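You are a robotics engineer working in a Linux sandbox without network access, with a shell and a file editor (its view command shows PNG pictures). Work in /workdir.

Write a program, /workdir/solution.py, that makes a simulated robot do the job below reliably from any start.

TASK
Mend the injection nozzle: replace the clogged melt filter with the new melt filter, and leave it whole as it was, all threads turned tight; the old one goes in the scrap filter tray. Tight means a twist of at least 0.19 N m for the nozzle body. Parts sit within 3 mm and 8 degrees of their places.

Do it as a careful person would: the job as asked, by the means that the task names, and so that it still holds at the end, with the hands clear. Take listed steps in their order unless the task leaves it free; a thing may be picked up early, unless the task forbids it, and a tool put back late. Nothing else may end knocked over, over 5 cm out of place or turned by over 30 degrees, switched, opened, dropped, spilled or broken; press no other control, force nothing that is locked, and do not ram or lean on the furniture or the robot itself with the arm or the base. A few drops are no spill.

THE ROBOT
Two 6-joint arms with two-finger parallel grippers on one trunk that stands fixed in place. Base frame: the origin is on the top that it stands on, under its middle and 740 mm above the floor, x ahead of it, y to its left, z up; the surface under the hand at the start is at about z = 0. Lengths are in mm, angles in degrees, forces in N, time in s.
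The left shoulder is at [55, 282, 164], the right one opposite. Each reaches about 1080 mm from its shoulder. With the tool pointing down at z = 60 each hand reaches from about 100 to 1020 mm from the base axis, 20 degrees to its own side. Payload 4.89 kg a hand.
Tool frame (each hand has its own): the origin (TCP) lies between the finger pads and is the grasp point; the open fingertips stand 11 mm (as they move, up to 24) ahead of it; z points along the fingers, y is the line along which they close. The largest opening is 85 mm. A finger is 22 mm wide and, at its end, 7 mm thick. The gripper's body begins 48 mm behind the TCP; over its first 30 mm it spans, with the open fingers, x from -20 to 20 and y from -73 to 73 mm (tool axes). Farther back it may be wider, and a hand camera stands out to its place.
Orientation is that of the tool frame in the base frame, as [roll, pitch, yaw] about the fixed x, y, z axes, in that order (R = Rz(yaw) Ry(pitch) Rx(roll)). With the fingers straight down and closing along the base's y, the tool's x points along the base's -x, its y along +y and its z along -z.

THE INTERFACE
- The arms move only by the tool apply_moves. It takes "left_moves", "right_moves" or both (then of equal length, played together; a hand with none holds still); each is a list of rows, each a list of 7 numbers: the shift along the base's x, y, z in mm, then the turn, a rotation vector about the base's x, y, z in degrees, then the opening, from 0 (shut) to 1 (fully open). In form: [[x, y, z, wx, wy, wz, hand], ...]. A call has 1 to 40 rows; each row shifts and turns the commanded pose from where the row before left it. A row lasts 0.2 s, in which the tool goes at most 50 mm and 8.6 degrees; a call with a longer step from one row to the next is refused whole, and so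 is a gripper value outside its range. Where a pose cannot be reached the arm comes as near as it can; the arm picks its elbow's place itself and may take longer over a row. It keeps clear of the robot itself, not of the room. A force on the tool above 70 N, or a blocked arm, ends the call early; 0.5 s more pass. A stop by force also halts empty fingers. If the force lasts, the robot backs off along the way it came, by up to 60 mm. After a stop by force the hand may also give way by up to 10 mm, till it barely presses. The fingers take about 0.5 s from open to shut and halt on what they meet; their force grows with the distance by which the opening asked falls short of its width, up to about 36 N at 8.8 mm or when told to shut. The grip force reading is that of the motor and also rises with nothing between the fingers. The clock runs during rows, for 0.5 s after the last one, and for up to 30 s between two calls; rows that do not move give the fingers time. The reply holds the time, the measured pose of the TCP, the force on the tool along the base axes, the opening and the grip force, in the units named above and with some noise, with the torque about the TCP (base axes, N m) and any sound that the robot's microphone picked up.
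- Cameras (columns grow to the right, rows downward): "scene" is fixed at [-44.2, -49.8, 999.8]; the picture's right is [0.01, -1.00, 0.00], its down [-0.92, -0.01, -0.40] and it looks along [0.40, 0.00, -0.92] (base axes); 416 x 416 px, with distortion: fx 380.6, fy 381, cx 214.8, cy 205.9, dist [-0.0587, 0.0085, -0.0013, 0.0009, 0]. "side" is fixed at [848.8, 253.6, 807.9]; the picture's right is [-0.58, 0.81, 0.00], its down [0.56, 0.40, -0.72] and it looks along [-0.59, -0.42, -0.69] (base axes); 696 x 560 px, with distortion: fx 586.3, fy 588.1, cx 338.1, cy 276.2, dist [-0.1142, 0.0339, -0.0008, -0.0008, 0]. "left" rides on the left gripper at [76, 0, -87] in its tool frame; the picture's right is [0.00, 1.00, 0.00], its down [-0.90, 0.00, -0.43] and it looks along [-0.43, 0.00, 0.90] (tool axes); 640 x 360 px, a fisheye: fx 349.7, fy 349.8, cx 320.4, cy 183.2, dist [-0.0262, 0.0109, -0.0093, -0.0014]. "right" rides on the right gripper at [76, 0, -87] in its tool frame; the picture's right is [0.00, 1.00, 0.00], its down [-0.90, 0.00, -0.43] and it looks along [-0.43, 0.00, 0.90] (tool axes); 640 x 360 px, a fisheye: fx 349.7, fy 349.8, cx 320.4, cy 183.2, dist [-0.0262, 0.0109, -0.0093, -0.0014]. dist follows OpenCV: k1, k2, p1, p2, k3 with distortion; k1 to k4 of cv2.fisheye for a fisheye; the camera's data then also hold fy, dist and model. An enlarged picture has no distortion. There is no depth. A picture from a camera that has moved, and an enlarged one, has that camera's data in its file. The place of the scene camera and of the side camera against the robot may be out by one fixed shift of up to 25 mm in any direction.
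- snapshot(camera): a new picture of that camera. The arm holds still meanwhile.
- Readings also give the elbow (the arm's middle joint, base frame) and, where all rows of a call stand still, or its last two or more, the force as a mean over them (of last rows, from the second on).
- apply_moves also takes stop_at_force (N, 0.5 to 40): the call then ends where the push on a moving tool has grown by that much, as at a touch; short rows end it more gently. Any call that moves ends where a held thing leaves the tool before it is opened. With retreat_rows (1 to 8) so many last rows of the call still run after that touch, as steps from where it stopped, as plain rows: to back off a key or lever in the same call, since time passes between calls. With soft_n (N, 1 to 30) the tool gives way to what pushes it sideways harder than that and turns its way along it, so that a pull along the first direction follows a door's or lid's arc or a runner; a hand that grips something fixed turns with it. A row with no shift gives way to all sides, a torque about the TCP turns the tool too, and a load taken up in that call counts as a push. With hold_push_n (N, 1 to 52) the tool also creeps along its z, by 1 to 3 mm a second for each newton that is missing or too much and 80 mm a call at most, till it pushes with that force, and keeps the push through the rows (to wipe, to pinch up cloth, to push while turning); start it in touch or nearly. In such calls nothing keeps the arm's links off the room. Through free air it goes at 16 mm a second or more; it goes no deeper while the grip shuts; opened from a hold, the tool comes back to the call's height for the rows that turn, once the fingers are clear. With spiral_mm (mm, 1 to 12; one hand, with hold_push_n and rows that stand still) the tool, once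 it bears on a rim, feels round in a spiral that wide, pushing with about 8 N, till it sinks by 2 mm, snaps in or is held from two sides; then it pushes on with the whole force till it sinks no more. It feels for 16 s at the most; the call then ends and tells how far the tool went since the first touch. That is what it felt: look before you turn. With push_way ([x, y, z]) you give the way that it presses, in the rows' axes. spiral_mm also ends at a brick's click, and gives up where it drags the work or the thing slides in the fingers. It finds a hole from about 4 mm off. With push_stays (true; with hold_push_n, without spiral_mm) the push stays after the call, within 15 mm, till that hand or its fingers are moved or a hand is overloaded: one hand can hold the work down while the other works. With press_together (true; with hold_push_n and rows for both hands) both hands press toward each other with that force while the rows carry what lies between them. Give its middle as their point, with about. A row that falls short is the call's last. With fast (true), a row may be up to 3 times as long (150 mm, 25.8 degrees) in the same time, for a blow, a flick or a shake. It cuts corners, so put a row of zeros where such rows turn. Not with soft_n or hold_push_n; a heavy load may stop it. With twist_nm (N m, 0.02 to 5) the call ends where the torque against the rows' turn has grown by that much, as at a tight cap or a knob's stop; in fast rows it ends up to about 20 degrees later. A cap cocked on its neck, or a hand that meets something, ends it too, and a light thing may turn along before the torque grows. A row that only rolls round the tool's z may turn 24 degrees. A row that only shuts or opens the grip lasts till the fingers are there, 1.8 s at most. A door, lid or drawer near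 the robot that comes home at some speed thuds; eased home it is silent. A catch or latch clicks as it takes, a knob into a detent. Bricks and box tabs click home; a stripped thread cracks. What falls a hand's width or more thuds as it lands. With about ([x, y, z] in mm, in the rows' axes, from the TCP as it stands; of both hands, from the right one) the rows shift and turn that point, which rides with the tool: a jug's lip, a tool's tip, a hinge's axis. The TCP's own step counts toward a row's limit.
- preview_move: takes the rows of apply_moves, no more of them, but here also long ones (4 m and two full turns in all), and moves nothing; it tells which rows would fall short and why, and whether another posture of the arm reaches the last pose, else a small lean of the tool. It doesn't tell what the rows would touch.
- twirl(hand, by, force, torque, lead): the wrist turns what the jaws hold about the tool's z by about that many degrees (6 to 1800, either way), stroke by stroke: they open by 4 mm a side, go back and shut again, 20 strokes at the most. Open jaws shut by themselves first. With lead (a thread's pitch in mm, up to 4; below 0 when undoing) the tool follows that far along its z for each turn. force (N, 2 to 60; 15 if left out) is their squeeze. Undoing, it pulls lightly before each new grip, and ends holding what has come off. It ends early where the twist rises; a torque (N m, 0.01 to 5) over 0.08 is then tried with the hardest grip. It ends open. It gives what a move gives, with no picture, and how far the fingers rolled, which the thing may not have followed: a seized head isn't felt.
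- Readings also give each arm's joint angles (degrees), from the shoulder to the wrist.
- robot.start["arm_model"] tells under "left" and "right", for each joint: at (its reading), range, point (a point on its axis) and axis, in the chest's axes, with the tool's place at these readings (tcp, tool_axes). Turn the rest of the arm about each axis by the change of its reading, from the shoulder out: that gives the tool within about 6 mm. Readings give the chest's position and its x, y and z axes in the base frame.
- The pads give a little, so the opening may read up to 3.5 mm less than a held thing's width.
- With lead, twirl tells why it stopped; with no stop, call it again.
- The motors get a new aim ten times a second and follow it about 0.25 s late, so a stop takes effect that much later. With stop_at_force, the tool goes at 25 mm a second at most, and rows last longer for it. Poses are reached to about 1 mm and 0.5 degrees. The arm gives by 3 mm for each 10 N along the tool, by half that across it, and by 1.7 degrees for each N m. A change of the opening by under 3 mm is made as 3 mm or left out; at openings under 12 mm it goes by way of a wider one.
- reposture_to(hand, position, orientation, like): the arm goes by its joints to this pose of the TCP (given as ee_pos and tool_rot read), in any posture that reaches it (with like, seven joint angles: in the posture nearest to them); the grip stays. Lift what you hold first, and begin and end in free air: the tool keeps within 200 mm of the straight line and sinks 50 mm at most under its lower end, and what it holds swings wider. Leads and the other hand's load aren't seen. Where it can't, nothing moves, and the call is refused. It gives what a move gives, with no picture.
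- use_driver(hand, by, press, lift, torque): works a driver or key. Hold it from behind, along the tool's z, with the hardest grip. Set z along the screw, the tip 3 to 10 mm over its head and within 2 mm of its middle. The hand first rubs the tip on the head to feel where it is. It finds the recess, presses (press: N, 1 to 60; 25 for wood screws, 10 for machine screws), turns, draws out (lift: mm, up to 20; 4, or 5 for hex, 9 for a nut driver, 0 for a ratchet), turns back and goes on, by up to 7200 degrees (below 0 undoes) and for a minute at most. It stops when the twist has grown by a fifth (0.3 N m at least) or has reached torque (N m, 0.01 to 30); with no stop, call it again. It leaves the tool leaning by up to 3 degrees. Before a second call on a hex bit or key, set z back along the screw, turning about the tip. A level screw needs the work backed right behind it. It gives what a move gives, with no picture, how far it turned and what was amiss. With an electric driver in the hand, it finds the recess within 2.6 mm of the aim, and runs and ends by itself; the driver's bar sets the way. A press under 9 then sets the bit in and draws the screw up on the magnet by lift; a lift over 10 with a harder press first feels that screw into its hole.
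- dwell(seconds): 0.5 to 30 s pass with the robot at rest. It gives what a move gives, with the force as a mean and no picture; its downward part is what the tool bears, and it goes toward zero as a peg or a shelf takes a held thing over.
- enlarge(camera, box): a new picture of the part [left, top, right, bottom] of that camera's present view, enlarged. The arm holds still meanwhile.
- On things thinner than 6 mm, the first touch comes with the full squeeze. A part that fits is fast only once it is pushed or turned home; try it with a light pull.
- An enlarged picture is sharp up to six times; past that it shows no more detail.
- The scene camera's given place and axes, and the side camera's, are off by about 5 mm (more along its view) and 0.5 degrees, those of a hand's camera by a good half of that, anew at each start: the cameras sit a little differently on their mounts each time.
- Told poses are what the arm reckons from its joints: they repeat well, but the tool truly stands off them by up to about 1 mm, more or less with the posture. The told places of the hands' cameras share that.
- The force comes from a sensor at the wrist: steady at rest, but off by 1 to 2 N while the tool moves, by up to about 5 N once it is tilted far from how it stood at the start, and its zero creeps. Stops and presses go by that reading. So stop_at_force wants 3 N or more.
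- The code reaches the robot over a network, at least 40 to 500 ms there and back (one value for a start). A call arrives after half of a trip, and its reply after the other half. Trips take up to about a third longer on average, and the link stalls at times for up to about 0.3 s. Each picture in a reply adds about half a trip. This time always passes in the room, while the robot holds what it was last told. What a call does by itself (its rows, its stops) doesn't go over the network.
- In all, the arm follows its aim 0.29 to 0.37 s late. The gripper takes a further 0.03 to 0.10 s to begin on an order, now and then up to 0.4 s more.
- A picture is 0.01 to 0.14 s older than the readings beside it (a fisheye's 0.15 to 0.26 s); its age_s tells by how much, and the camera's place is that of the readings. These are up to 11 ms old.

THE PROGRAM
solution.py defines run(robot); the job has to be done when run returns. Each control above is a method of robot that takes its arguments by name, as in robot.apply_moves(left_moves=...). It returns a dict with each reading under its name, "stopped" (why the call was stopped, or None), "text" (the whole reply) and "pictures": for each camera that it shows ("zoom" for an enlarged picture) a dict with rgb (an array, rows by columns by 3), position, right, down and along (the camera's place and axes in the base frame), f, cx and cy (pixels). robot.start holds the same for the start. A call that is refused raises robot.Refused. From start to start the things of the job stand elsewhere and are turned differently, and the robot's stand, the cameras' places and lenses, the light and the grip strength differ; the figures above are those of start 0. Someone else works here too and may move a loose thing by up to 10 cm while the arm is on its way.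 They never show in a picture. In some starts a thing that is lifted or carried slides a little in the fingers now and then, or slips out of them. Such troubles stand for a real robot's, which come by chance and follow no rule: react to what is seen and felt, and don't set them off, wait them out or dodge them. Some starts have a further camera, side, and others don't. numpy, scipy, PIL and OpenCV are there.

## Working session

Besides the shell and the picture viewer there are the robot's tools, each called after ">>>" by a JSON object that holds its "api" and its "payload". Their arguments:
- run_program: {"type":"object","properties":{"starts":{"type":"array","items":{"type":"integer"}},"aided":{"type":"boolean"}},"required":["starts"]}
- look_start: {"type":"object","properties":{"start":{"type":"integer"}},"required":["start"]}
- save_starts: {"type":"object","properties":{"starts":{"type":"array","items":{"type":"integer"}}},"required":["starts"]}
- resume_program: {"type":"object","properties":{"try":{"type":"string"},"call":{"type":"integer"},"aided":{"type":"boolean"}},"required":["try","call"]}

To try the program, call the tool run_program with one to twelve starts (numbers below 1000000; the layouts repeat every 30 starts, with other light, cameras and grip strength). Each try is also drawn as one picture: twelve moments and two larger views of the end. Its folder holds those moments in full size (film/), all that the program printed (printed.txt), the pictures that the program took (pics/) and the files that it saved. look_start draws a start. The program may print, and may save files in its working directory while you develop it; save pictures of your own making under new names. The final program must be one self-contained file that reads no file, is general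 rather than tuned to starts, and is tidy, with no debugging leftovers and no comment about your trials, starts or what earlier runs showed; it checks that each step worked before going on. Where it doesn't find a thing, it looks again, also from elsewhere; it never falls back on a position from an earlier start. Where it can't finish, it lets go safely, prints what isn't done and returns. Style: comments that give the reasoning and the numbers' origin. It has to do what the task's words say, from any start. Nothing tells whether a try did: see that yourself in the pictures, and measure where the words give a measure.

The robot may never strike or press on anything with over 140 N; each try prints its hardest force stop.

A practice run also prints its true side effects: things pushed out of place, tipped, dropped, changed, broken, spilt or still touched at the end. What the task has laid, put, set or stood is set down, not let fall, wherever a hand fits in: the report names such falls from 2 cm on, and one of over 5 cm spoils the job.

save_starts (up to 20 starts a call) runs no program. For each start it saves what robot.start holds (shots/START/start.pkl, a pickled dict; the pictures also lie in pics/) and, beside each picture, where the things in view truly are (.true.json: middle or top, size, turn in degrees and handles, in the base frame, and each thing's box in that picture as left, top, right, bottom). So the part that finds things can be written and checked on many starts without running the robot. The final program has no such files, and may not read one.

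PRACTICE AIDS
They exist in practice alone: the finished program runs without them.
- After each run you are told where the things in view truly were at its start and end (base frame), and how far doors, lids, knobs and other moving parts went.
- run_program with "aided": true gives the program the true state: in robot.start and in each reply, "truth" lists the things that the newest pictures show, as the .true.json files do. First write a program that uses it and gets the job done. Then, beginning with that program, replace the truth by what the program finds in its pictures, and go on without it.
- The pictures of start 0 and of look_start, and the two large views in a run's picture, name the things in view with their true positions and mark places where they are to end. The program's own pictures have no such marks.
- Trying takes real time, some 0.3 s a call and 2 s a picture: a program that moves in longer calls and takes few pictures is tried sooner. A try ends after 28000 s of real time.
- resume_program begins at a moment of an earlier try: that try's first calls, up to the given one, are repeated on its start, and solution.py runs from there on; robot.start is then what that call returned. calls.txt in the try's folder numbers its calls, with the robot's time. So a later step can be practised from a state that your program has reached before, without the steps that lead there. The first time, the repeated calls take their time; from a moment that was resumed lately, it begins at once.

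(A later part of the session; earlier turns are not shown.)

```bash
cd /workdir && ls && wc -l src/* && cat build.sh && cat src/a_base.py src/b_flat.py
```

```text
__pycache__
build.sh
dl.py
dv.py
e1.py
e2.py
e3.py
e4.py
e5.py
e6.py
e7.py
edit.py
fake.py
fakeall.py
g1.py
g2.py
lib0.py
mont.py
patch.py
pics
runs
shots
solution.py
src
src_v1
start0
summ.py
t1.py
t2.py
t3.py
t4.py
t5.py
t6.py
t7.py
t8.py
v
  141 src/a_base.py
   92 src/b_flat.py
  193 src/c_round.py
  268 src/d_arm.py
  155 src/e_cell.py
  196 src/f_look.py
  365 src/g_job.py
   37 src/x1.py
   57 src/z_dev.py
 1504 total
#!/bin/sh
# ./build.sh [extra files]; with no extra files the log lines are stripped
cd /workdir/src
if [ -z "$1" ]; then cat a_base.py b_flat.py c_round.py d_arm.py e_cell.py f_look.py g_job.py | grep -v '^ *log(' > ../solution.py
else cat a_base.py b_flat.py c_round.py d_arm.py e_cell.py f_look.py g_job.py "$@" > ../solution.py; fi
python3 -m py_compile ../solution.py
import itertools
import math

import cv2
import numpy as np
from scipy.optimize import least_squares
from scipy.spatial.transform import Rotation

UP = np.array([0.0, 0.0, 1.0])


class Failed(Exception):
    """A step that could not be done; the text says which."""


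def turn(axis, degrees):
    """Rotation matrices about one base axis, for one angle or an array of them."""
    a = np.radians(np.asarray(degrees, float))
    i, j = {"x": (1, 2), "y": (2, 0), "z": (0, 1)}[axis]
    m = np.zeros(a.shape + (3, 3)) + np.eye(3)
    m[..., i, i] = m[..., j, j] = np.cos(a)
    m[..., j, i] = np.sin(a)
    m[..., i, j] = -np.sin(a)
    return m


def wrap(degrees, period=360.0):
    return (degrees + period / 2) % period - period / 2


def ramp(x, low, high):
    return np.clip((x - low) / (high - low), 0.0, 1.0)


def grid(*axes):
    """Every combination of the given values, one per row."""
    return np.stack(np.meshgrid(*axes, indexing="ij"), -1).reshape(-1, len(axes)).astype(float)


def span(reach, step):
    n = int(round(reach / step))
    return np.arange(-n, n + 1) * float(step)


class View:
    """A picture and the camera that took it."""

    def __init__(self, data, trim=np.zeros(6)):
        self.data = data
        self.rgb = np.asarray(data["rgb"])
        self.clear = np.ones(self.rgb.shape[:2], np.float32)
        self.maps = {}
        self.retrim(trim)

    def retrim(self, trim):
        """Correct the told place of the camera: a shift (mm) and a turn (degrees) in its own axes."""
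        axes = np.column_stack([self.data[k] for k in ("right", "down", "along")]).astype(float)
        self.origin = np.asarray(self.data["position"], float) + axes @ trim[:3]
        self.axes = axes @ Rotation.from_rotvec(trim[3:], degrees=True).as_matrix()

    def pixels(self, points):
        d = self.data
        p = (np.asarray(points, np.float32) - self.origin.astype(np.float32)) @ self.axes.astype(np.float32)
        x, y, z = p[..., 0], p[..., 1], np.maximum(p[..., 2], 1.0)
        k = [float(c) for c in d.get("dist", ())]
        if d.get("model") == "fisheye":
            r = np.maximum(np.hypot(x, y), 1e-6)
            t = np.arctan2(r, z)
            s = np.minimum(t * t, 1.5)
            gain = t * (1 + s * (k[0] + s * (k[1] + s * (k[2] + s * k[3])))) / r
            a, b = x * gain, y * gain
        else:
            a, b = x / z, y / z
            if k:
                s = np.minimum(a * a + b * b, 1.5)  # the polynomial folds back far outside the picture
                gain = 1 + s * (k[0] + s * (k[1] + s * k[4]))
                a, b = (a * gain + 2 * k[2] * a * b + k[3] * (s + 2 * a * a),
                        b * gain + 2 * k[3] * a * b + k[2] * (s + 2 * b * b))
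        return np.stack([d["f"] * a + d["cx"], d.get("fy", d["f"]) * b + d["cy"]], -1).astype(np.float32)

    def scale(self, point):
        """Pixels per mm at a point."""
        offset = np.asarray(point, float) - self.origin
        return self.data["f"] / (np.linalg.norm(offset) if self.data.get("model") else offset @ self.axes[:, 2])

    def hide(self, centres, radii):
        """Mark what these balls cover as not worth looking at."""
        depth = (centres - self.origin) @ self.axes[:, 2]
        uv = self.pixels(centres)
        sizes = self.data["f"] * radii / np.maximum(depth, 1)
        for (u, v), size in zip(uv[depth > 30], sizes[depth > 30]):
            cv2.circle(self.clear, (int(u), int(v)), int(size), 0, -1)

    @staticmethod
    def read(image, uv):
        """Values of an image at pixel positions of shape (rows, columns, 2); 0 outside it."""
        return cv2.remap(image, np.ascontiguousarray(uv), None, cv2.INTER_LINEAR)

    def colour(self, name):
        """How well each pixel fits a material, 0 to 1.

        Log ratios of the channels do not change with exposure or shadow. In (red/green, green/blue)
        the teal paint lies near (-0.7, 0.05), the red tray near (1.5, 0.2), paper near (0.03, 0.05)
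        and the brown table near (0.28, 0.45); the ramps lie about halfway between these.
        """
        if "teal" not in self.maps:
            r, g, b = np.log(cv2.GaussianBlur(self.rgb.astype(np.float32), (0, 0), 0.8) + 6).transpose(2, 0, 1)
            rg, gb = r - g, g - b
            brown = (rg > 0.12) & (rg < 0.55) & (gb > 0.22) & (gb < 0.8)
            rg0, gb0, g0 = (np.median(c[brown]) if brown.mean() > 0.02 else c0
                            for c, c0 in ((rg, 0.28), (gb, 0.45), (g, 4.6)))
            # The table is the widest brown thing in view, so it also tells the colour cast.
            rg, gb = rg - rg0 + 0.28, gb - gb0 + 0.45
            lit = ramp(g - g0, -1.5, -1.0)
            self.maps.update(
                redness=rg,
                white=ramp(b - g0 + gb0, 0.1, 0.8) * ramp(-np.abs(rg + gb - 0.2), -0.5, -0.3),
                teal=ramp(-rg, 0.08, 0.3) * ramp(gb, -0.35, -0.15) * ramp(g0 - g, -0.3, 0.0),
                red=ramp(rg, 0.65, 0.95) * ramp(-gb, -0.9, -0.6),
                paper=ramp(-np.abs(rg + gb - 0.1), -0.4, -0.25) * ramp(g - g0, -0.4, 0.0),
                table=ramp(-np.hypot(rg - 0.28, 0.7 * (gb - 0.45)), -0.26, -0.14) * lit)
        return self.maps[name].astype(np.float32)

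    def edges(self, blur):
        """Edge map as (cos, sin) of twice the gradient's angle, scaled from 0 (flat) to 1 (a stark edge)."""
        blur = round(max(0.7, blur), 1)
        if blur not in self.maps:
            image = np.log(cv2.GaussianBlur(self.rgb.astype(np.float32), (0, 0), blur) + 12)
            gx, gy = (cv2.Sobel(image, cv2.CV_32F, *order) * (blur / 8) for order in ((1, 0), (0, 1)))
            xx, yy, xy = (gx * gx).sum(2), (gy * gy).sum(2), (gx * gy).sum(2)
            strength = np.sqrt(xx + yy) + 1e-6
            gain = 1 / (strength * (strength + 0.08))  # a step of about 12 % in brightness counts half
            self.maps[blur] = np.dstack([(xx - yy) * gain, 2 * xy * gain]).astype(np.float32)
        return self.maps[blur]

    def along_edges(self, points, tangents, blur):
        """Agreement (-1 to 1) of the picture's edges with lines through points, and how far each is in sight."""
        uv = self.pixels(points)
        du, dv = np.moveaxis(self.pixels(points + 0.3 * tangents) - uv, -1, 0)
        cos, sin = np.moveaxis(self.read(self.edges(blur), uv), -1, 0)
        return (cos * (dv * dv - du * du) - sin * 2 * du * dv) / (du * du + dv * dv + 1e-9), self.read(self.clear, uv)


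# Things known by their colours. A pattern is a list of (material, weight, points in the thing's axes).

def rectangle(half_u, half_v, z, step):
    """Points along the edge of a level rectangle."""
    u = np.linspace(-half_u, half_u, int(2 * half_u / step) + 2)
    v = np.linspace(-half_v, half_v, int(2 * half_v / step) + 2)[1:-1]
    return np.vstack([grid(u, [-half_v, half_v], [z]), grid([-half_u, half_u], v, [z])])


def on_board(points):
    """From (across, down) on the leaflet's sheet to its own axes: 420 x 303 mm, leaning back 30 degrees."""
    across, down = np.asarray(points, float).T
    return np.column_stack([across - 210, 55 - 0.5 * down, 263 - 0.866 * down])


def diamond(u, v, half_u, half_v):
    return [(u, v), (u - half_u, v), (u + half_u, v), (u, v - half_v), (u, v + half_v)]


PLATE = [("teal", 1.0, rectangle(56, 36, 11, 18)),  # 124 x 84 mm, 11 mm thick
         ("table", 0.6, rectangle(74, 54, 0, 30)),
         ("teal", -0.6, rectangle(70, 50, 8, 24)),
         ("teal", -0.2, grid([-10, 10], [-10, 10], [50]))]
SCREWED = [("teal", 1.0, np.vstack([grid([-59, -45, 45, 59], [-32, 32], [12]), grid([-52, 52], [-39, -25, 25, 39], [12])])),
           ("teal", -1.0, grid([-54.5, -49.5, 49.5, 54.5], [-34.5, -29.5, 29.5, 34.5], [13])),
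           ("teal", -0.5, rectangle(65, 45, 8, 20))]
TRAY = [("red", 1.0, np.vstack([rectangle(63, 43, 24, 20), rectangle(62, 42, 1, 20), rectangle(30, 15, 4, 30)])),
        ("red", -0.5, rectangle(73, 53, 12, 20))]  # 130 x 90 x 25 mm
BLOCK = [("paper", 1.0, np.vstack([rectangle(41, 16, 18, 10), grid([0], [-8, 0, 8], [18])])),  # 90 x 40 x 18 mm
         ("table", 0.7, rectangle(57, 32, 5, 16)),
         ("paper", -0.5, rectangle(53, 28, 12, 16))]
LEAFLET = [("teal", 0.5, on_board(diamond(77, 108, 42, 20)[1:3] + [(77, 125), (176, 261), (248, 261), (212, 279)])),
           ("teal", 0.5, on_board(grid([297, 320, 376, 400], [204, 236, 268]))),
           ("paper", 0.7, on_board(np.vstack([grid([12, 142, 275], [55, 110, 160, 215, 285]),
                                              grid([408], [75, 115, 155]), grid([60, 170, 250], [190]),
                                              grid([310, 370], [15, 294]), grid([100, 180], [65])]))),
           ("paper", -0.5, on_board(np.vstack([grid([-12, 432], np.linspace(20, 290, 6)),
                                               grid(np.linspace(10, 410, 8), [-14, 320])])))]


def shown(views, material, points):
    """How well points (rows, columns, 3) fit a material, over the views that show them."""
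    total, count = 0.0, 0.0
    for view in views:
        uv = view.pixels(points)
        clear = view.read(view.clear, uv)
        total, count = total + clear * view.read(view.colour(material), uv), count + clear
    return total / np.maximum(count, 1)


def pattern_score(views, pattern, poses):
    """Fit of a pattern at poses (x, y, yaw), about 1 where it is seen whole."""
    scores = []
    for part in np.array_split(poses, len(poses) // 10000 + 1):
        axes = turn("z", part[:, 2]).transpose(0, 2, 1).astype(np.float32)
        origin = (part * (1, 1, 0))[:, None].astype(np.float32)
        scores.append(sum(weight * shown(views, material, points.astype(np.float32) @ axes + origin).mean(1)
                          for material, weight, points in pattern))
    return np.concatenate(scores) / sum(max(weight, 0) for _, weight, _ in pattern)


def peaks(poses, scores, count, apart):
    """The best poses that lie well apart from each other."""
    found, scores = [], scores.copy()
    while len(found) < count and np.isfinite(scores.max()):
        found.append(poses[np.argmax(scores)])
        scores[np.linalg.norm(poses[:, :2] - found[-1][:2], axis=1) < apart] = -np.inf
    return found


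def climb(score, pose, steps, rounds):
    """Search round a pose on ever finer grids; returns the best pose and its score."""
    steps = np.array(steps, float)
    for _ in range(rounds):
        poses = pose + grid(*[span(2 * s, s) if s else [0] for s in steps])
        scores = score(poses)
        pose = poses[scores > scores.max() - 1e-4].mean(0)  # colour scores have flat tops
        steps /= 2
    return pose, float(scores.max())


def find_pattern(views, pattern, centre, reach, yaws, step=12):
    """Best (x, y, yaw) of a pattern within reach of a centre, and its score."""
    def score(poses):
        return pattern_score(views, pattern, poses)

    poses = grid(centre[0] + span(reach, step), centre[1] + span(reach, step), yaws)
    turn_step = (yaws[1] - yaws[0]) / 2
    return max((climb(score, pose, (step / 2, step / 2, turn_step), 3)
                for pose in peaks(poses, score(poses), 5, 3 * step)), key=lambda found: found[1])
```

```bash
cd /workdir && cat src/c_round.py src/d_arm.py
```

```text
# Round parts are known by their outlines, since polished metal takes on the colours around it.

class Outline:
    """The edges that a turned part shows.

    rings: (radius, height over the foot, facing), facing +1 or -1 for a rim that is seen whole from the
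    top or from the foot, and 0 for one of which only the near half shows. walls: pairs of (radius, height).
    """

    def __init__(self, rings, walls=(), count=20):
        angles = (np.arange(count) + 0.5) * 2 * np.pi / count
        rows = [(r, h, a, facing, 0, 0) for r, h, facing in rings for a in angles]
        rows += [(r, h, side, 0, 1, (b[0] - a[0]) / (b[1] - a[1])) for a, b in walls for side in (-1, 1)
                 for r, h in np.linspace(a, b, max(3, (b[1] - a[1]) // 4))]
        self.radius, self.height, self.angle, self.facing, wall, self.flare = np.array(rows, np.float32).T
        self.wall = wall > 0

    def score(self, view, feet, axes, blur):
        """Mean agreement (-1 to 1) of the picture's edges with the part, for each foot and axis; blur in mm."""
        feet, axes = (np.array(a, np.float32) for a in np.broadcast_arrays(feet, axes))
        blur *= view.scale(feet.mean(0) + axes.mean(0) * self.height.max())
        return np.concatenate([self.agreement(view, feet[i:i + 4000], axes[i:i + 4000], blur)
                               for i in range(0, len(feet), 4000)])

    def agreement(self, view, feet, axes, blur):
        sight = view.origin.astype(np.float32) - feet
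        above = (sight * axes).sum(1, keepdims=True)
        near = sight - above * axes
        away = np.linalg.norm(near, axis=1, keepdims=True) + 1e-6
        near /= away
        side = np.cross(axes, near)
        grazing = (self.radius + self.flare * (above - self.height)) / away  # cosine of a wall's outline
        angle = np.where(self.wall, self.angle * np.arccos(np.clip(grazing, -1, 1)), self.angle)
        cos, sin = np.cos(angle)[..., None], np.sin(angle)[..., None]
        axes, near, side = axes[:, None], near[:, None], side[:, None]
        outward = cos * near + sin * side
        points = feet[:, None] + self.height[:, None] * axes + self.radius[:, None] * outward
        tangents = np.where(self.wall[:, None], axes + self.flare[:, None] * outward, cos * side - sin * near)
        agreement, clear = view.along_edges(points, tangents, blur)
        seen = np.where(self.wall, np.abs(grazing) < 0.7,
                        (cos[..., 0] * away > self.radius) | (self.facing * (above - self.height) > 0))
        # What is out of sight is left out, but can make up only a third of the whole.
        clear *= seen
        return (agreement * clear).sum(1) / np.maximum(clear.sum(1), 0.67 * seen.sum(1) + 1)

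    def find(self, view, foot, axis, reach):
        """Foot of the part within reach of a guess, at the same height and slant, and its score."""
        def score(feet, blur=0.3):
            return self.score(view, feet, axis, blur)

        feet = foot + grid(span(reach, 1), span(reach, 1), [0])
        return max((climb(score, guess, (0.5, 0.5, 0), 3) for guess in peaks(feet, score(feet, 0.6), 4, 2.5)),
                   key=lambda found: found[1])


class Part:
    """One of the loose parts, in mm. It is gripped across its width, with the TCP at height grip over its foot.

    A pose of a part is (x, y, z of its middle, compass direction and elevation of its axis).
    """

    def __init__(self, name, outlines, width, radius, height, grip, seat):
        self.name, (self.upright, self.side_on) = name, outlines
        self.width, self.radius, self.height, self.grip, self.seat = width, radius, height, grip, seat
        self.foot = None  # None while it is held or lost
        self.axis = UP
        self.yaw = 0.0

    def stand(self, xy, z):
        self.foot, self.axis = np.array([xy[0], xy[1], z], float), UP

    @property
    def top(self):
        return self.foot + self.height * self.axis

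    @property
    def lying(self):
        return self.axis[2] < 0.95

    def solid(self):
        lean, toward = np.degrees([math.acos(self.axis[2]), math.atan2(self.axis[1], self.axis[0])])
        return Solid((self.foot + self.top) / 2, (0, 0, self.height / 2), self.radius, turn("z", toward) @ turn("y", lean))

    def feet_and_axes(self, poses):
        toward, up = np.radians(poses[..., 3]), np.radians(poses[..., 4])
        axes = np.stack([np.cos(up) * np.cos(toward), np.cos(up) * np.sin(toward), np.sin(up)], -1)
        return poses[..., :3] - axes * self.height / 2, axes

    def scores(self, views, poses, blur):
        """Fit of poses, all standing or all lying, to each view."""
        outline = self.upright if poses[0, 4] == 90 else self.side_on
        return np.array([outline.score(view, *self.feet_and_axes(poses), blur) for view in views])

    def fit(self, views, middle):
        """The pose within about 15 mm of a guess that explains close-ups from two sides best, and its score."""
        found = []
        for slants, slack in (([(0, 90)], 0), (grid(np.arange(0, 360, 15), [0, 20, 40]), 2)):
            poses = np.array([(*spot, *slant) for spot in middle + grid(span(15, 5), span(15, 5), span(10, 5))
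                              for slant in slants])
            scores = self.scores(views, poses, 2.5).mean(0)
            for half in (poses[:, 3] < 180, poses[:, 3] >= 180):  # end for end, the parts look much alike
                for pose in peaks(poses[half], scores[half], 2, 7) if half.any() else []:
                    for step, blur in ((2.5, 1.6), (1.5, 1.0), (0.8, 0.5), (0.4, 0.3)):
                        pose, _ = climb(lambda poses: self.scores(views, poses, blur).mean(0), pose,
                                        np.array([1, 1, 1, slack, slack]) * step, 1)
                    found.append((pose, self.scores(views, pose[None], 0.3).min()))
        return max(found, key=lambda pair: pair[1])


TIP = Outline([(1.05, 90, 1), (3.4, 90, 1), (7.5, 84, 1)])
BODY = (Outline([(1.05, 90, 1), (3.4, 90, 1), (7.5, 84, 1), (17.5, 66, 0)], [((17.5, 26), (17.5, 62))]),
        Outline([(3.4, 90, 1), (7.5, 84, 0), (22, 22, 0), (22, 0, -1)], [((17.5, 26), (17.5, 64)), ((17, 67), (4, 89))]))
BAND = [Outline([(21.4, 32, 1), (18.6, 32, 1), (21.5, 0.5, -1)], [((21.5, 3), (21.5, 29))])] * 2
FILTER = [Outline([(8, 46, 1), (9, 45, 1), (9, 1, -1)], [((9, 5), (9, 42))])] * 2
SCREWS = grid([-52, 52], [-32, 32], [12.8])  # middles of the black heads in the plate's corners


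def screw_centre(view, guess):
    """Pixel of a corner screw, the patch that is not teal, or None where it is hidden."""
    u, v = np.meshgrid(span(8.5, 0.2), span(8.5, 0.2))
    radius = np.hypot(u, v)
    centre = np.array(guess, float)
    for _ in range(4):
        uv = view.pixels(centre + np.dstack([u, v, 0 * u]))
        redness = cv2.GaussianBlur(view.read(view.colour("redness"), uv), (0, 0), 1.5)
        paint, head = np.median(redness[(radius > 6.5) & (radius < 8.5)]), np.median(redness[radius < 3.5])
        if head - paint < 0.15 or view.read(view.clear, uv).min() < 1:
            return None
        patch = ramp((redness - paint) / (head - paint), 0.35, 0.65) * (radius < 7.5)
        centre[:2] += (patch * u).sum() / patch.sum(), (patch * v).sum() / patch.sum()
    if not 60 < patch.sum() * 0.04 < 105 or patch[radius > 6.5].mean() > 0.06:  # a 10 mm head covers 79 mm2
        return None
    return view.pixels(centre)


def fit_camera(views, plate, tip_height):
    """Camera correction and plate pose that explain the screws, and the tip, in close-ups from several poses."""
    sightings = []
    for view in views:
        rough, _ = find_pattern([view], SCREWED, plate, 14, plate[2] + span(6, 2), 2)
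        sightings += [(view, screw, screw_centre(view, guess)) for screw, guess in zip(SCREWS, placed(SCREWS, rough))]
        if tip_height:
            foot, score = TIP.find(view, np.array([*rough[:2], tip_height - 90]), UP, 8)
            sightings.append((view, tip_height * UP, view.pixels(foot + 90 * UP) if score > 0.3 else None))
    sightings = [s for s in sightings if s[2] is not None]

    def misfit(x):
        for view in views:
            view.retrim(x[:6])
        points = placed([point for _, point, _ in sightings], x[6:])
        return np.array([(view.pixels(p) - uv) / view.scale(p) for (view, _, uv), p in zip(sightings, points)])

    if len(sightings) < 10:
        raise Failed("the fixture's screws cannot be made out")
    # Sightings are good to about 0.2 mm; a hand camera sits some 4 mm and 0.3 degrees off its told place.
    prior = np.array([4, 4, 6, 0.35, 0.35, 0.35])

    def errors(x):
        return np.concatenate([misfit(x).ravel() / 0.2, x[:6] / prior])

    def slopes(x):  # over wide steps, since the projection is in single precision
        return np.column_stack([(errors(x + step) - errors(x - step)) / 0.1 for step in 0.05 * np.eye(9)])

    x = least_squares(errors, np.concatenate([np.zeros(6), plate]), slopes, loss="soft_l1").x
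    return x[:6], x[6:], float(np.median(np.linalg.norm(misfit(x), axis=1)))


def terminal_yaw(views, foot):
    """Direction of the white terminal on a band that stands at foot, and how clearly it shows."""
    poses = grid([foot[0]], [foot[1]], np.arange(0, 360, 1.0))
    pattern = [("white", 1.0, grid([23, 25.5], [-4, -2, 0, 2, 4], [foot[2] + 23])),
               ("white", -1.0, grid([23, 25.5], [-10, -8, 8, 10], [foot[2] + 23]))]
    scores = pattern_score(views, pattern, poses)
    scores = np.convolve(np.tile(scores, 3), np.hanning(13) / 6, "same")[360:720]
    return float(np.argmax(scores)), float(scores.max())


def hexagon_yaw(view, foot):
    """Direction (0 to 60) of a corner of the upright body's hexagon, and how clearly it shows."""
    yaws = np.arange(0, 60, 0.5)
    faces = turn("z", yaws[:, None] + 30 + 60 * np.arange(6))
    spots = grid([20.5], [-9, -6, -3, 0, 3, 6, 9], [0.5, 21.5])  # a face is 23.7 mm wide and 22 mm high
    points = foot + spots @ faces.swapaxes(-1, -2)
    tangents = np.broadcast_to(faces[..., None, :, 1], points.shape)
    agreement, clear = view.along_edges(*(a.reshape(len(yaws), -1, 3) for a in (points, tangents)), 0.5 * view.scale(foot))
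    # Faces that are turned to the camera show both edges, those at the sides only the upper one.
    facing = ((view.origin - points) * faces[..., None, :, 0]).sum(-1) / np.linalg.norm((view.origin - foot)[:2])
    seen = clear * ramp(facing + 0.8 * (spots[:, 2] > 1), 0.1, 0.4).reshape(len(yaws), -1)
    scores = (agreement * seen).sum(1) / (seen.sum(1) + 1)
    scores = np.convolve(np.tile(scores, 3), np.hanning(13) / 6, "same")[len(yaws):-len(yaws)]
    return float(yaws[np.argmax(scores)]), float(scores.max())


# A pose of a hand is (x, y, z, yaw, tilt). At yaw 0 the fingers point down and close along y, with the
# camera toward -x. The tilt is about the closing line, so the pads stay upright on a standing part.

TILTS = (0, 10, -10, 20, -20, 30, -30, 40, -40, 50, -50)


def tool_axes(poses):
    poses = np.asarray(poses, float)
    return turn("z", poses[..., 3]) @ turn("y", poses[..., 4]) @ np.diag([-1.0, 1.0, -1.0])


def at_height(poses, z):
    poses = np.array(poses, float)
    poses[..., 2] = z
    return poses


def backed(poses, distance):
    """Poses drawn back along the fingers."""
    poses = np.array(poses, float)
    poses[..., :3] -= np.asarray(distance)[..., None] * tool_axes(poses)[..., 2]
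    return poses


def sampled(corners, step):
    """Poses along straight lines, at most step mm and 7.5 degrees apart (a row may turn 8.6)."""
    path = [np.array(corners[:1], float)]
    for a, b in zip(corners, corners[1:]):
        rows = max(np.linalg.norm((b - a)[:3]) / step, np.linalg.norm((b - a)[3:]) / 7.5)
        path.append(np.linspace(a, b, math.ceil(rows) + 1)[1:])
    return np.vstack(path)


def placed(points, place):
    """Points of a thing in the base frame, for its place (x, y, yaw)."""
    return np.asarray(points, float) @ turn("z", place[2]).T + (place[0], place[1], 0)


def fingertips(opening):
    """How far the fingertips stand ahead of the TCP: they swing on an arc, from 24 mm shut to 11 mm open."""
    return 24 - 13 * (opening / 85) ** 2.5


def gripper_balls(opening):
    """Balls (x, y, z, radius) in the tool frame that enclose the fingers (the first 12), hand and camera."""
    tip = fingertips(opening)
    finger = [(x, opening / 2 + 3.5, tip - back, 5) for x in (-6, 6) for back in (5, 15, 27)]
    links = [(0, opening / 2 + 10, tip - 44, 15), (0, 44 + 0.11 * opening, -56, 20), (0, 22, -74, 25)]
    rest = [(0, 0, -112, 44), (0, 0, -150, 42), (0, 0, -195, 42), (83, 0, -98, 24), (55, 0, -122, 15),
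            (-42, 0, -105, 26)]
    return np.array([(x, side * y, z, r) for x, y, z, r in finger + links for side in (1, -1)] + rest, float)


def ball_gap(centres, radii, other_centres, other_radii):
    """Least gap between two sets of balls, for each pose."""
    squares = ((centres ** 2).sum(-1)[..., None] + (other_centres ** 2).sum(-1)[..., None, :]
               - 2 * centres @ other_centres.swapaxes(-1, -2))
    return (np.sqrt(np.maximum(squares, 0)) - radii[:, None] - other_radii).min((-1, -2))


class Solid:
    """A box whose upright edges are rounded by a radius; with no length and width it is a cylinder."""

    def __init__(self, centre, half, radius=0.0, axes=np.eye(3)):
        self.centre, self.half, self.radius, self.axes = np.array(centre, float), np.array(half, float), radius, axes

    def distance(self, points):
        q = np.abs((points - self.centre) @ self.axes) - self.half
        level = np.linalg.norm(np.maximum(q[..., :2], 0), axis=-1) + np.minimum(q[..., :2].max(-1), 0) - self.radius
        return np.hypot(np.maximum(level, 0), np.maximum(q[..., 2], 0)) + np.minimum(np.maximum(level, q[..., 2]), 0)

    def balls(self, step):
        """Centres of balls that fill the solid."""
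        reach = self.half + (self.radius, self.radius, 0)
        points = self.centre + grid(*[np.linspace(-r, r, int(2 * r / step) + 2) for r in reach]) @ self.axes.T
        return points[self.distance(points) < 1]


def post(xy, radius, height):
    return Solid((xy[0], xy[1], height / 2), (0, 0, height / 2), radius)


def block(place, half_u, half_v, height):
    return Solid((place[0], place[1], height / 2), (half_u, half_v, height / 2), axes=turn("z", place[2]))


class Grip:
    """How a part sits in the hand that has shut on it at a pose."""

    def __init__(self, part, pose, width):
        axis = turn("z", -pose[3]) @ part.axis
        lean = math.degrees(math.atan2(axis[0], axis[2]))
        self.part, self.width = part, width
        self.tilt = pose[4] - lean  # of the hand, when the part is upright
        self.offset = turn("y", -lean) @ turn("z", -pose[3]) @ (pose[:3] - part.foot) * (1, 0, 1)  # foot to TCP
        self.yaw = part.yaw - pose[3]
        rim = np.array([turn("z", a) @ (part.radius - 4, 0, h) for a in range(0, 360, 45) for h in (4, 16, 28)])
        self.balls = np.column_stack([(rim - self.offset) @ tool_axes([0, 0, 0, 0, self.tilt]), np.full(len(rim), 4)])

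    def pose(self, xy, z, yaw):
        """The pose of the hand, at a yaw, that has the part upright with its foot at (xy, z)."""
        return np.array([*(turn("z", yaw) @ self.offset + (xy[0], xy[1], z)), yaw, self.tilt])

    def foot(self, pose):
        return pose[:3] - turn("z", pose[3]) @ turn("y", pose[4] - self.tilt) @ self.offset


class Hand:
    """One arm with its gripper and camera. Link lengths are those of robot.start["arm_model"]."""

    def __init__(self, robot, side):
        self.robot, self.side = robot, side
        self.sign = 1 if side == "right" else -1
        self.shoulder = np.array([60.0, -420.0 * self.sign, 164.0])
        self.update(robot.start)
        self.opening = min(self.width, 85.0)
        self.lens = robot.start["pictures"][side]
        self.lens_frame = self.axes, self.pose[:3]
        self.trim = np.zeros(6)
        self.grip = None

    def update(self, reply):
        position = np.array(reply[self.side + "_ee_pos"], float)
        self.axes = Rotation.from_euler("xyz", reply[self.side + "_tool_rot"], degrees=True).as_matrix()
        yaw = math.degrees(math.atan2(-self.axes[0, 1], self.axes[1, 1]))
        along = turn("z", -yaw) @ self.axes[:, 2]
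        self.pose = self.unwound([*position, yaw, math.degrees(math.atan2(-along[0], -along[2]))])
        self.force = np.array(reply[self.side + "_wrist_force"], float)
        self.torque = np.array(reply[self.side + "_wrist_torque"], float)
        self.width = reply[self.side + "_width"]

    def heading(self, points):
        """Direction of the arm's plane for a wrist over these points: the wrist sits 134 mm inward of it."""
        d = np.asarray(points, float)[..., :2] - self.shoulder[:2]
        aside = np.arcsin(np.minimum(134 / np.linalg.norm(d, axis=-1), 1))
        return np.degrees(np.arctan2(d[..., 1], d[..., 0]) - self.sign * aside)

    def unwound(self, poses):
        """The same poses with the yaw that the last joint, good for less than a full turn, would take."""
        poses = np.array(poses, float)
        heading = self.heading(poses[..., :3] - 242 * tool_axes(poses)[..., 2])
        poses[..., 3] = heading + wrap(poses[..., 3] - heading)
        return poses

    def body(self, poses, tool):
        """Balls (centres, radii) round the arm and its tool at each pose, and the slack to its own limits."""
        axes = tool_axes(poses)
        wrist = poses[:, :3] - 242 * axes[..., 2]
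        heading = self.heading(wrist)
        ahead, left = (turn("z", heading)[..., i] for i in (0, 1))
        inward = self.sign * left
        link = np.cross(axes[..., 2], left)
        link /= np.linalg.norm(link, axis=1, keepdims=True)
        knuckle = wrist - 100 * link
        fore_end = knuckle - 127 * inward
        out, up = ((fore_end - self.shoulder) * ahead).sum(1), fore_end[:, 2] - self.shoulder[2]
        reach = np.hypot(out, up)
        rise = np.arctan2(up, out) + np.arccos(np.clip((425 ** 2 + reach ** 2 - 392 ** 2) / (850 * reach), -1, 1))
        elbow = self.shoulder + 425 * (np.cos(rise)[:, None] * ahead + np.sin(rise)[:, None] * UP)
        roll = np.degrees(np.arctan2(-(axes[..., 1] * link).sum(1), -(axes[..., 0] * link).sum(1)))
        roll = poses[:, 3] - heading + wrap(roll - poses[:, 3] + heading)
        root = self.shoulder + 138 * inward
        top = np.broadcast_to(self.shoulder, root.shape)
        chains = [(top - 130 * UP, top, 3, 70), (top, root, 3, 62), (root, elbow + 138 * inward, 8, 54),
                  (elbow + 138 * inward, elbow, 3, 60), (elbow + 7 * inward, fore_end, 14, 40),
                  (fore_end, knuckle, 4, 44), (knuckle, wrist, 3, 44)]
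        centres = np.concatenate([np.linspace(a, b, n, axis=1) for a, b, n, _ in chains]
                                 + [poses[:, None, :3] + tool[:, :3] @ axes.transpose(0, 2, 1)], 1)
        radii = np.concatenate([np.full(n, r) for _, _, n, r in chains] + [tool[:, 3]])
        # The controller keeps the tool about 16 mm farther than these balls from the arm's own column,
        # shoulder and upper arm, which are the first 14.
        own = ball_gap(centres[:, -len(tool):], tool[:, 3], centres[:, :14], radii[:14]) - 16
        # The links reach 817 mm and fold to 120 mm, the last joint turns 175 degrees either way, and
        # the wrist cannot come over the shoulder.
        return centres, radii, np.min([815 - reach, reach - 125, 172 - np.abs(roll), own,
                                       np.linalg.norm((wrist - self.shoulder)[:, :2], axis=1) - 160], 0)

    def tool(self):
        """Balls round the gripper as it is now, and round its load."""
        return np.vstack([gripper_balls(max(self.opening, self.width))] + ([self.grip.balls] if self.grip else []))

    def yaws(self, point, swing=0):
        """Yaws to try at a point; those that take about a given swing of the wrist come first."""
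        yaws = np.arange(-165, 166, 15.0)
        now = self.pose[3] - self.heading(self.pose)
        return self.heading(point) + yaws[np.argsort(np.abs(np.abs(yaws - now) - swing) + 0.2 * np.abs(yaws))]

    def facing(self, point, tilts=TILTS, swing=0):
        """Poses that have the TCP at a point, the plainest first."""
        return np.array([(*point, yaw, tilt) for tilt in tilts for yaw in self.yaws(point, swing)])

    def rests(self):
        """Poses in which this arm waits high up, ahead of its shoulder or swung to either side."""
        return [np.array([*(self.shoulder + turn("z", h) @ (470, 134 * self.sign, 0))[:2], 440, h, 0])
                for h in self.sign * np.array([0, -45, -90, 25])]

    def rows(self, steps):
        return [[*map(float, step), self.opening / 85] for step in steps]

    def steps(self, path):
        """Shifts and turns that lead through poses from where the hand is measured to be."""
        places = np.vstack([self.pose[:3], path[:, :3]])
        axes = np.concatenate([self.axes[None], tool_axes(path)])
        turns = Rotation.from_matrix(axes[1:] @ axes[:-1].transpose(0, 2, 1)).as_rotvec(degrees=True)
        return np.hstack([np.diff(places, axis=0), turns])

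    def send(self, steps, still=0, **options):
        """Play steps, then so many rows at rest; returns why they were stopped, or None."""
        rows = self.rows(list(steps) + [np.zeros(6)] * still)
        for start in range(0, len(rows), 40):
            reply = self.robot.apply_moves(**{self.side + "_moves": rows[start:start + 40]}, **options)
            self.update(reply)
            if reply["stopped"]:
                return reply["stopped"]
        return None

    def follow(self, corners, step, still=2, **options):
        path = sampled([self.pose, *corners], step)[1:]
        return self.send(self.steps(path), still, **options) if len(path) else None

    def can_follow(self, corners):
        """Whether the controller, which has its own margins, would take this way."""
        path = sampled([self.pose, *corners], 40)
        path = path[::-math.ceil(len(path) / 40)][::-1]
        return "fall short" not in self.robot.preview_move(**{self.side + "_moves": self.rows(self.steps(path))})["text"]

    def settle(self, goal):
        """Take out what is left of an error; the joints do not follow steps under about 0.4 mm."""
        for _ in range(2):
            if (np.abs(self.pose - goal) > (0.5, 0.5, 1, 1, 0.5)).any():
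                self.follow([goal], 10)

    def roll(self, degrees, lead, step, still=0, **options):
        """Turn about the upright, anticlockwise from above if positive, rising by lead mm a turn."""
        rows = max(1, math.ceil(abs(degrees) / step))
        return self.send([np.array([0, 0, lead / 360, 0, 0, 1]) * degrees / rows] * rows, still, **options)

    def jaws(self, *openings):
        """Go through these openings in mm; a row that only changes the grip lasts till the fingers are there."""
        self.opening = openings[-1]
        rows = [[0.0] * 6 + [min(opening / 85, 1.0)] for opening in openings]
        self.update(self.robot.apply_moves(**{self.side + "_moves": rows + rows[-1:]}))

    def masked(self, picture):
        """A view from this hand's camera, with the fingers and their load marked as hiding what is behind."""
        view = View(picture, self.trim)
        balls = np.vstack([gripper_balls(self.width)[:18]] + ([self.grip.balls] if self.grip else []))
        view.hide(self.pose[:3] + balls[:, :3] @ self.axes.T, 1.25 * balls[:, 3])
        return view

    def glance(self):
        return self.masked(self.robot.snapshot(camera=self.side)["pictures"][self.side])

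    def close_up(self, points, margin):
        """An enlarged picture of some points with a margin in mm round them."""
        axes, position = self.lens_frame
        moved = self.axes @ axes.T
        camera = {**self.lens, **{k: moved @ self.lens[k] for k in ("right", "down", "along")},
                  "position": self.pose[:3] + moved @ (self.lens["position"] - position)}
        view = View(camera, self.trim)
        uv = view.pixels(points)
        height, width = view.rgb.shape[:2]
        half = np.clip(np.ptp(uv, axis=0).max() / 2 + margin * view.scale(np.mean(points, 0)), 40, height / 2)
        u, v = np.clip((uv.min(0) + uv.max(0)) / 2, half, (width - half, height - half))
        box = [int(u - half), int(v - half), int(u + half), int(v + half)]
        return self.masked(self.robot.enlarge(camera=self.side, box=box)["pictures"]["zoom"])
```

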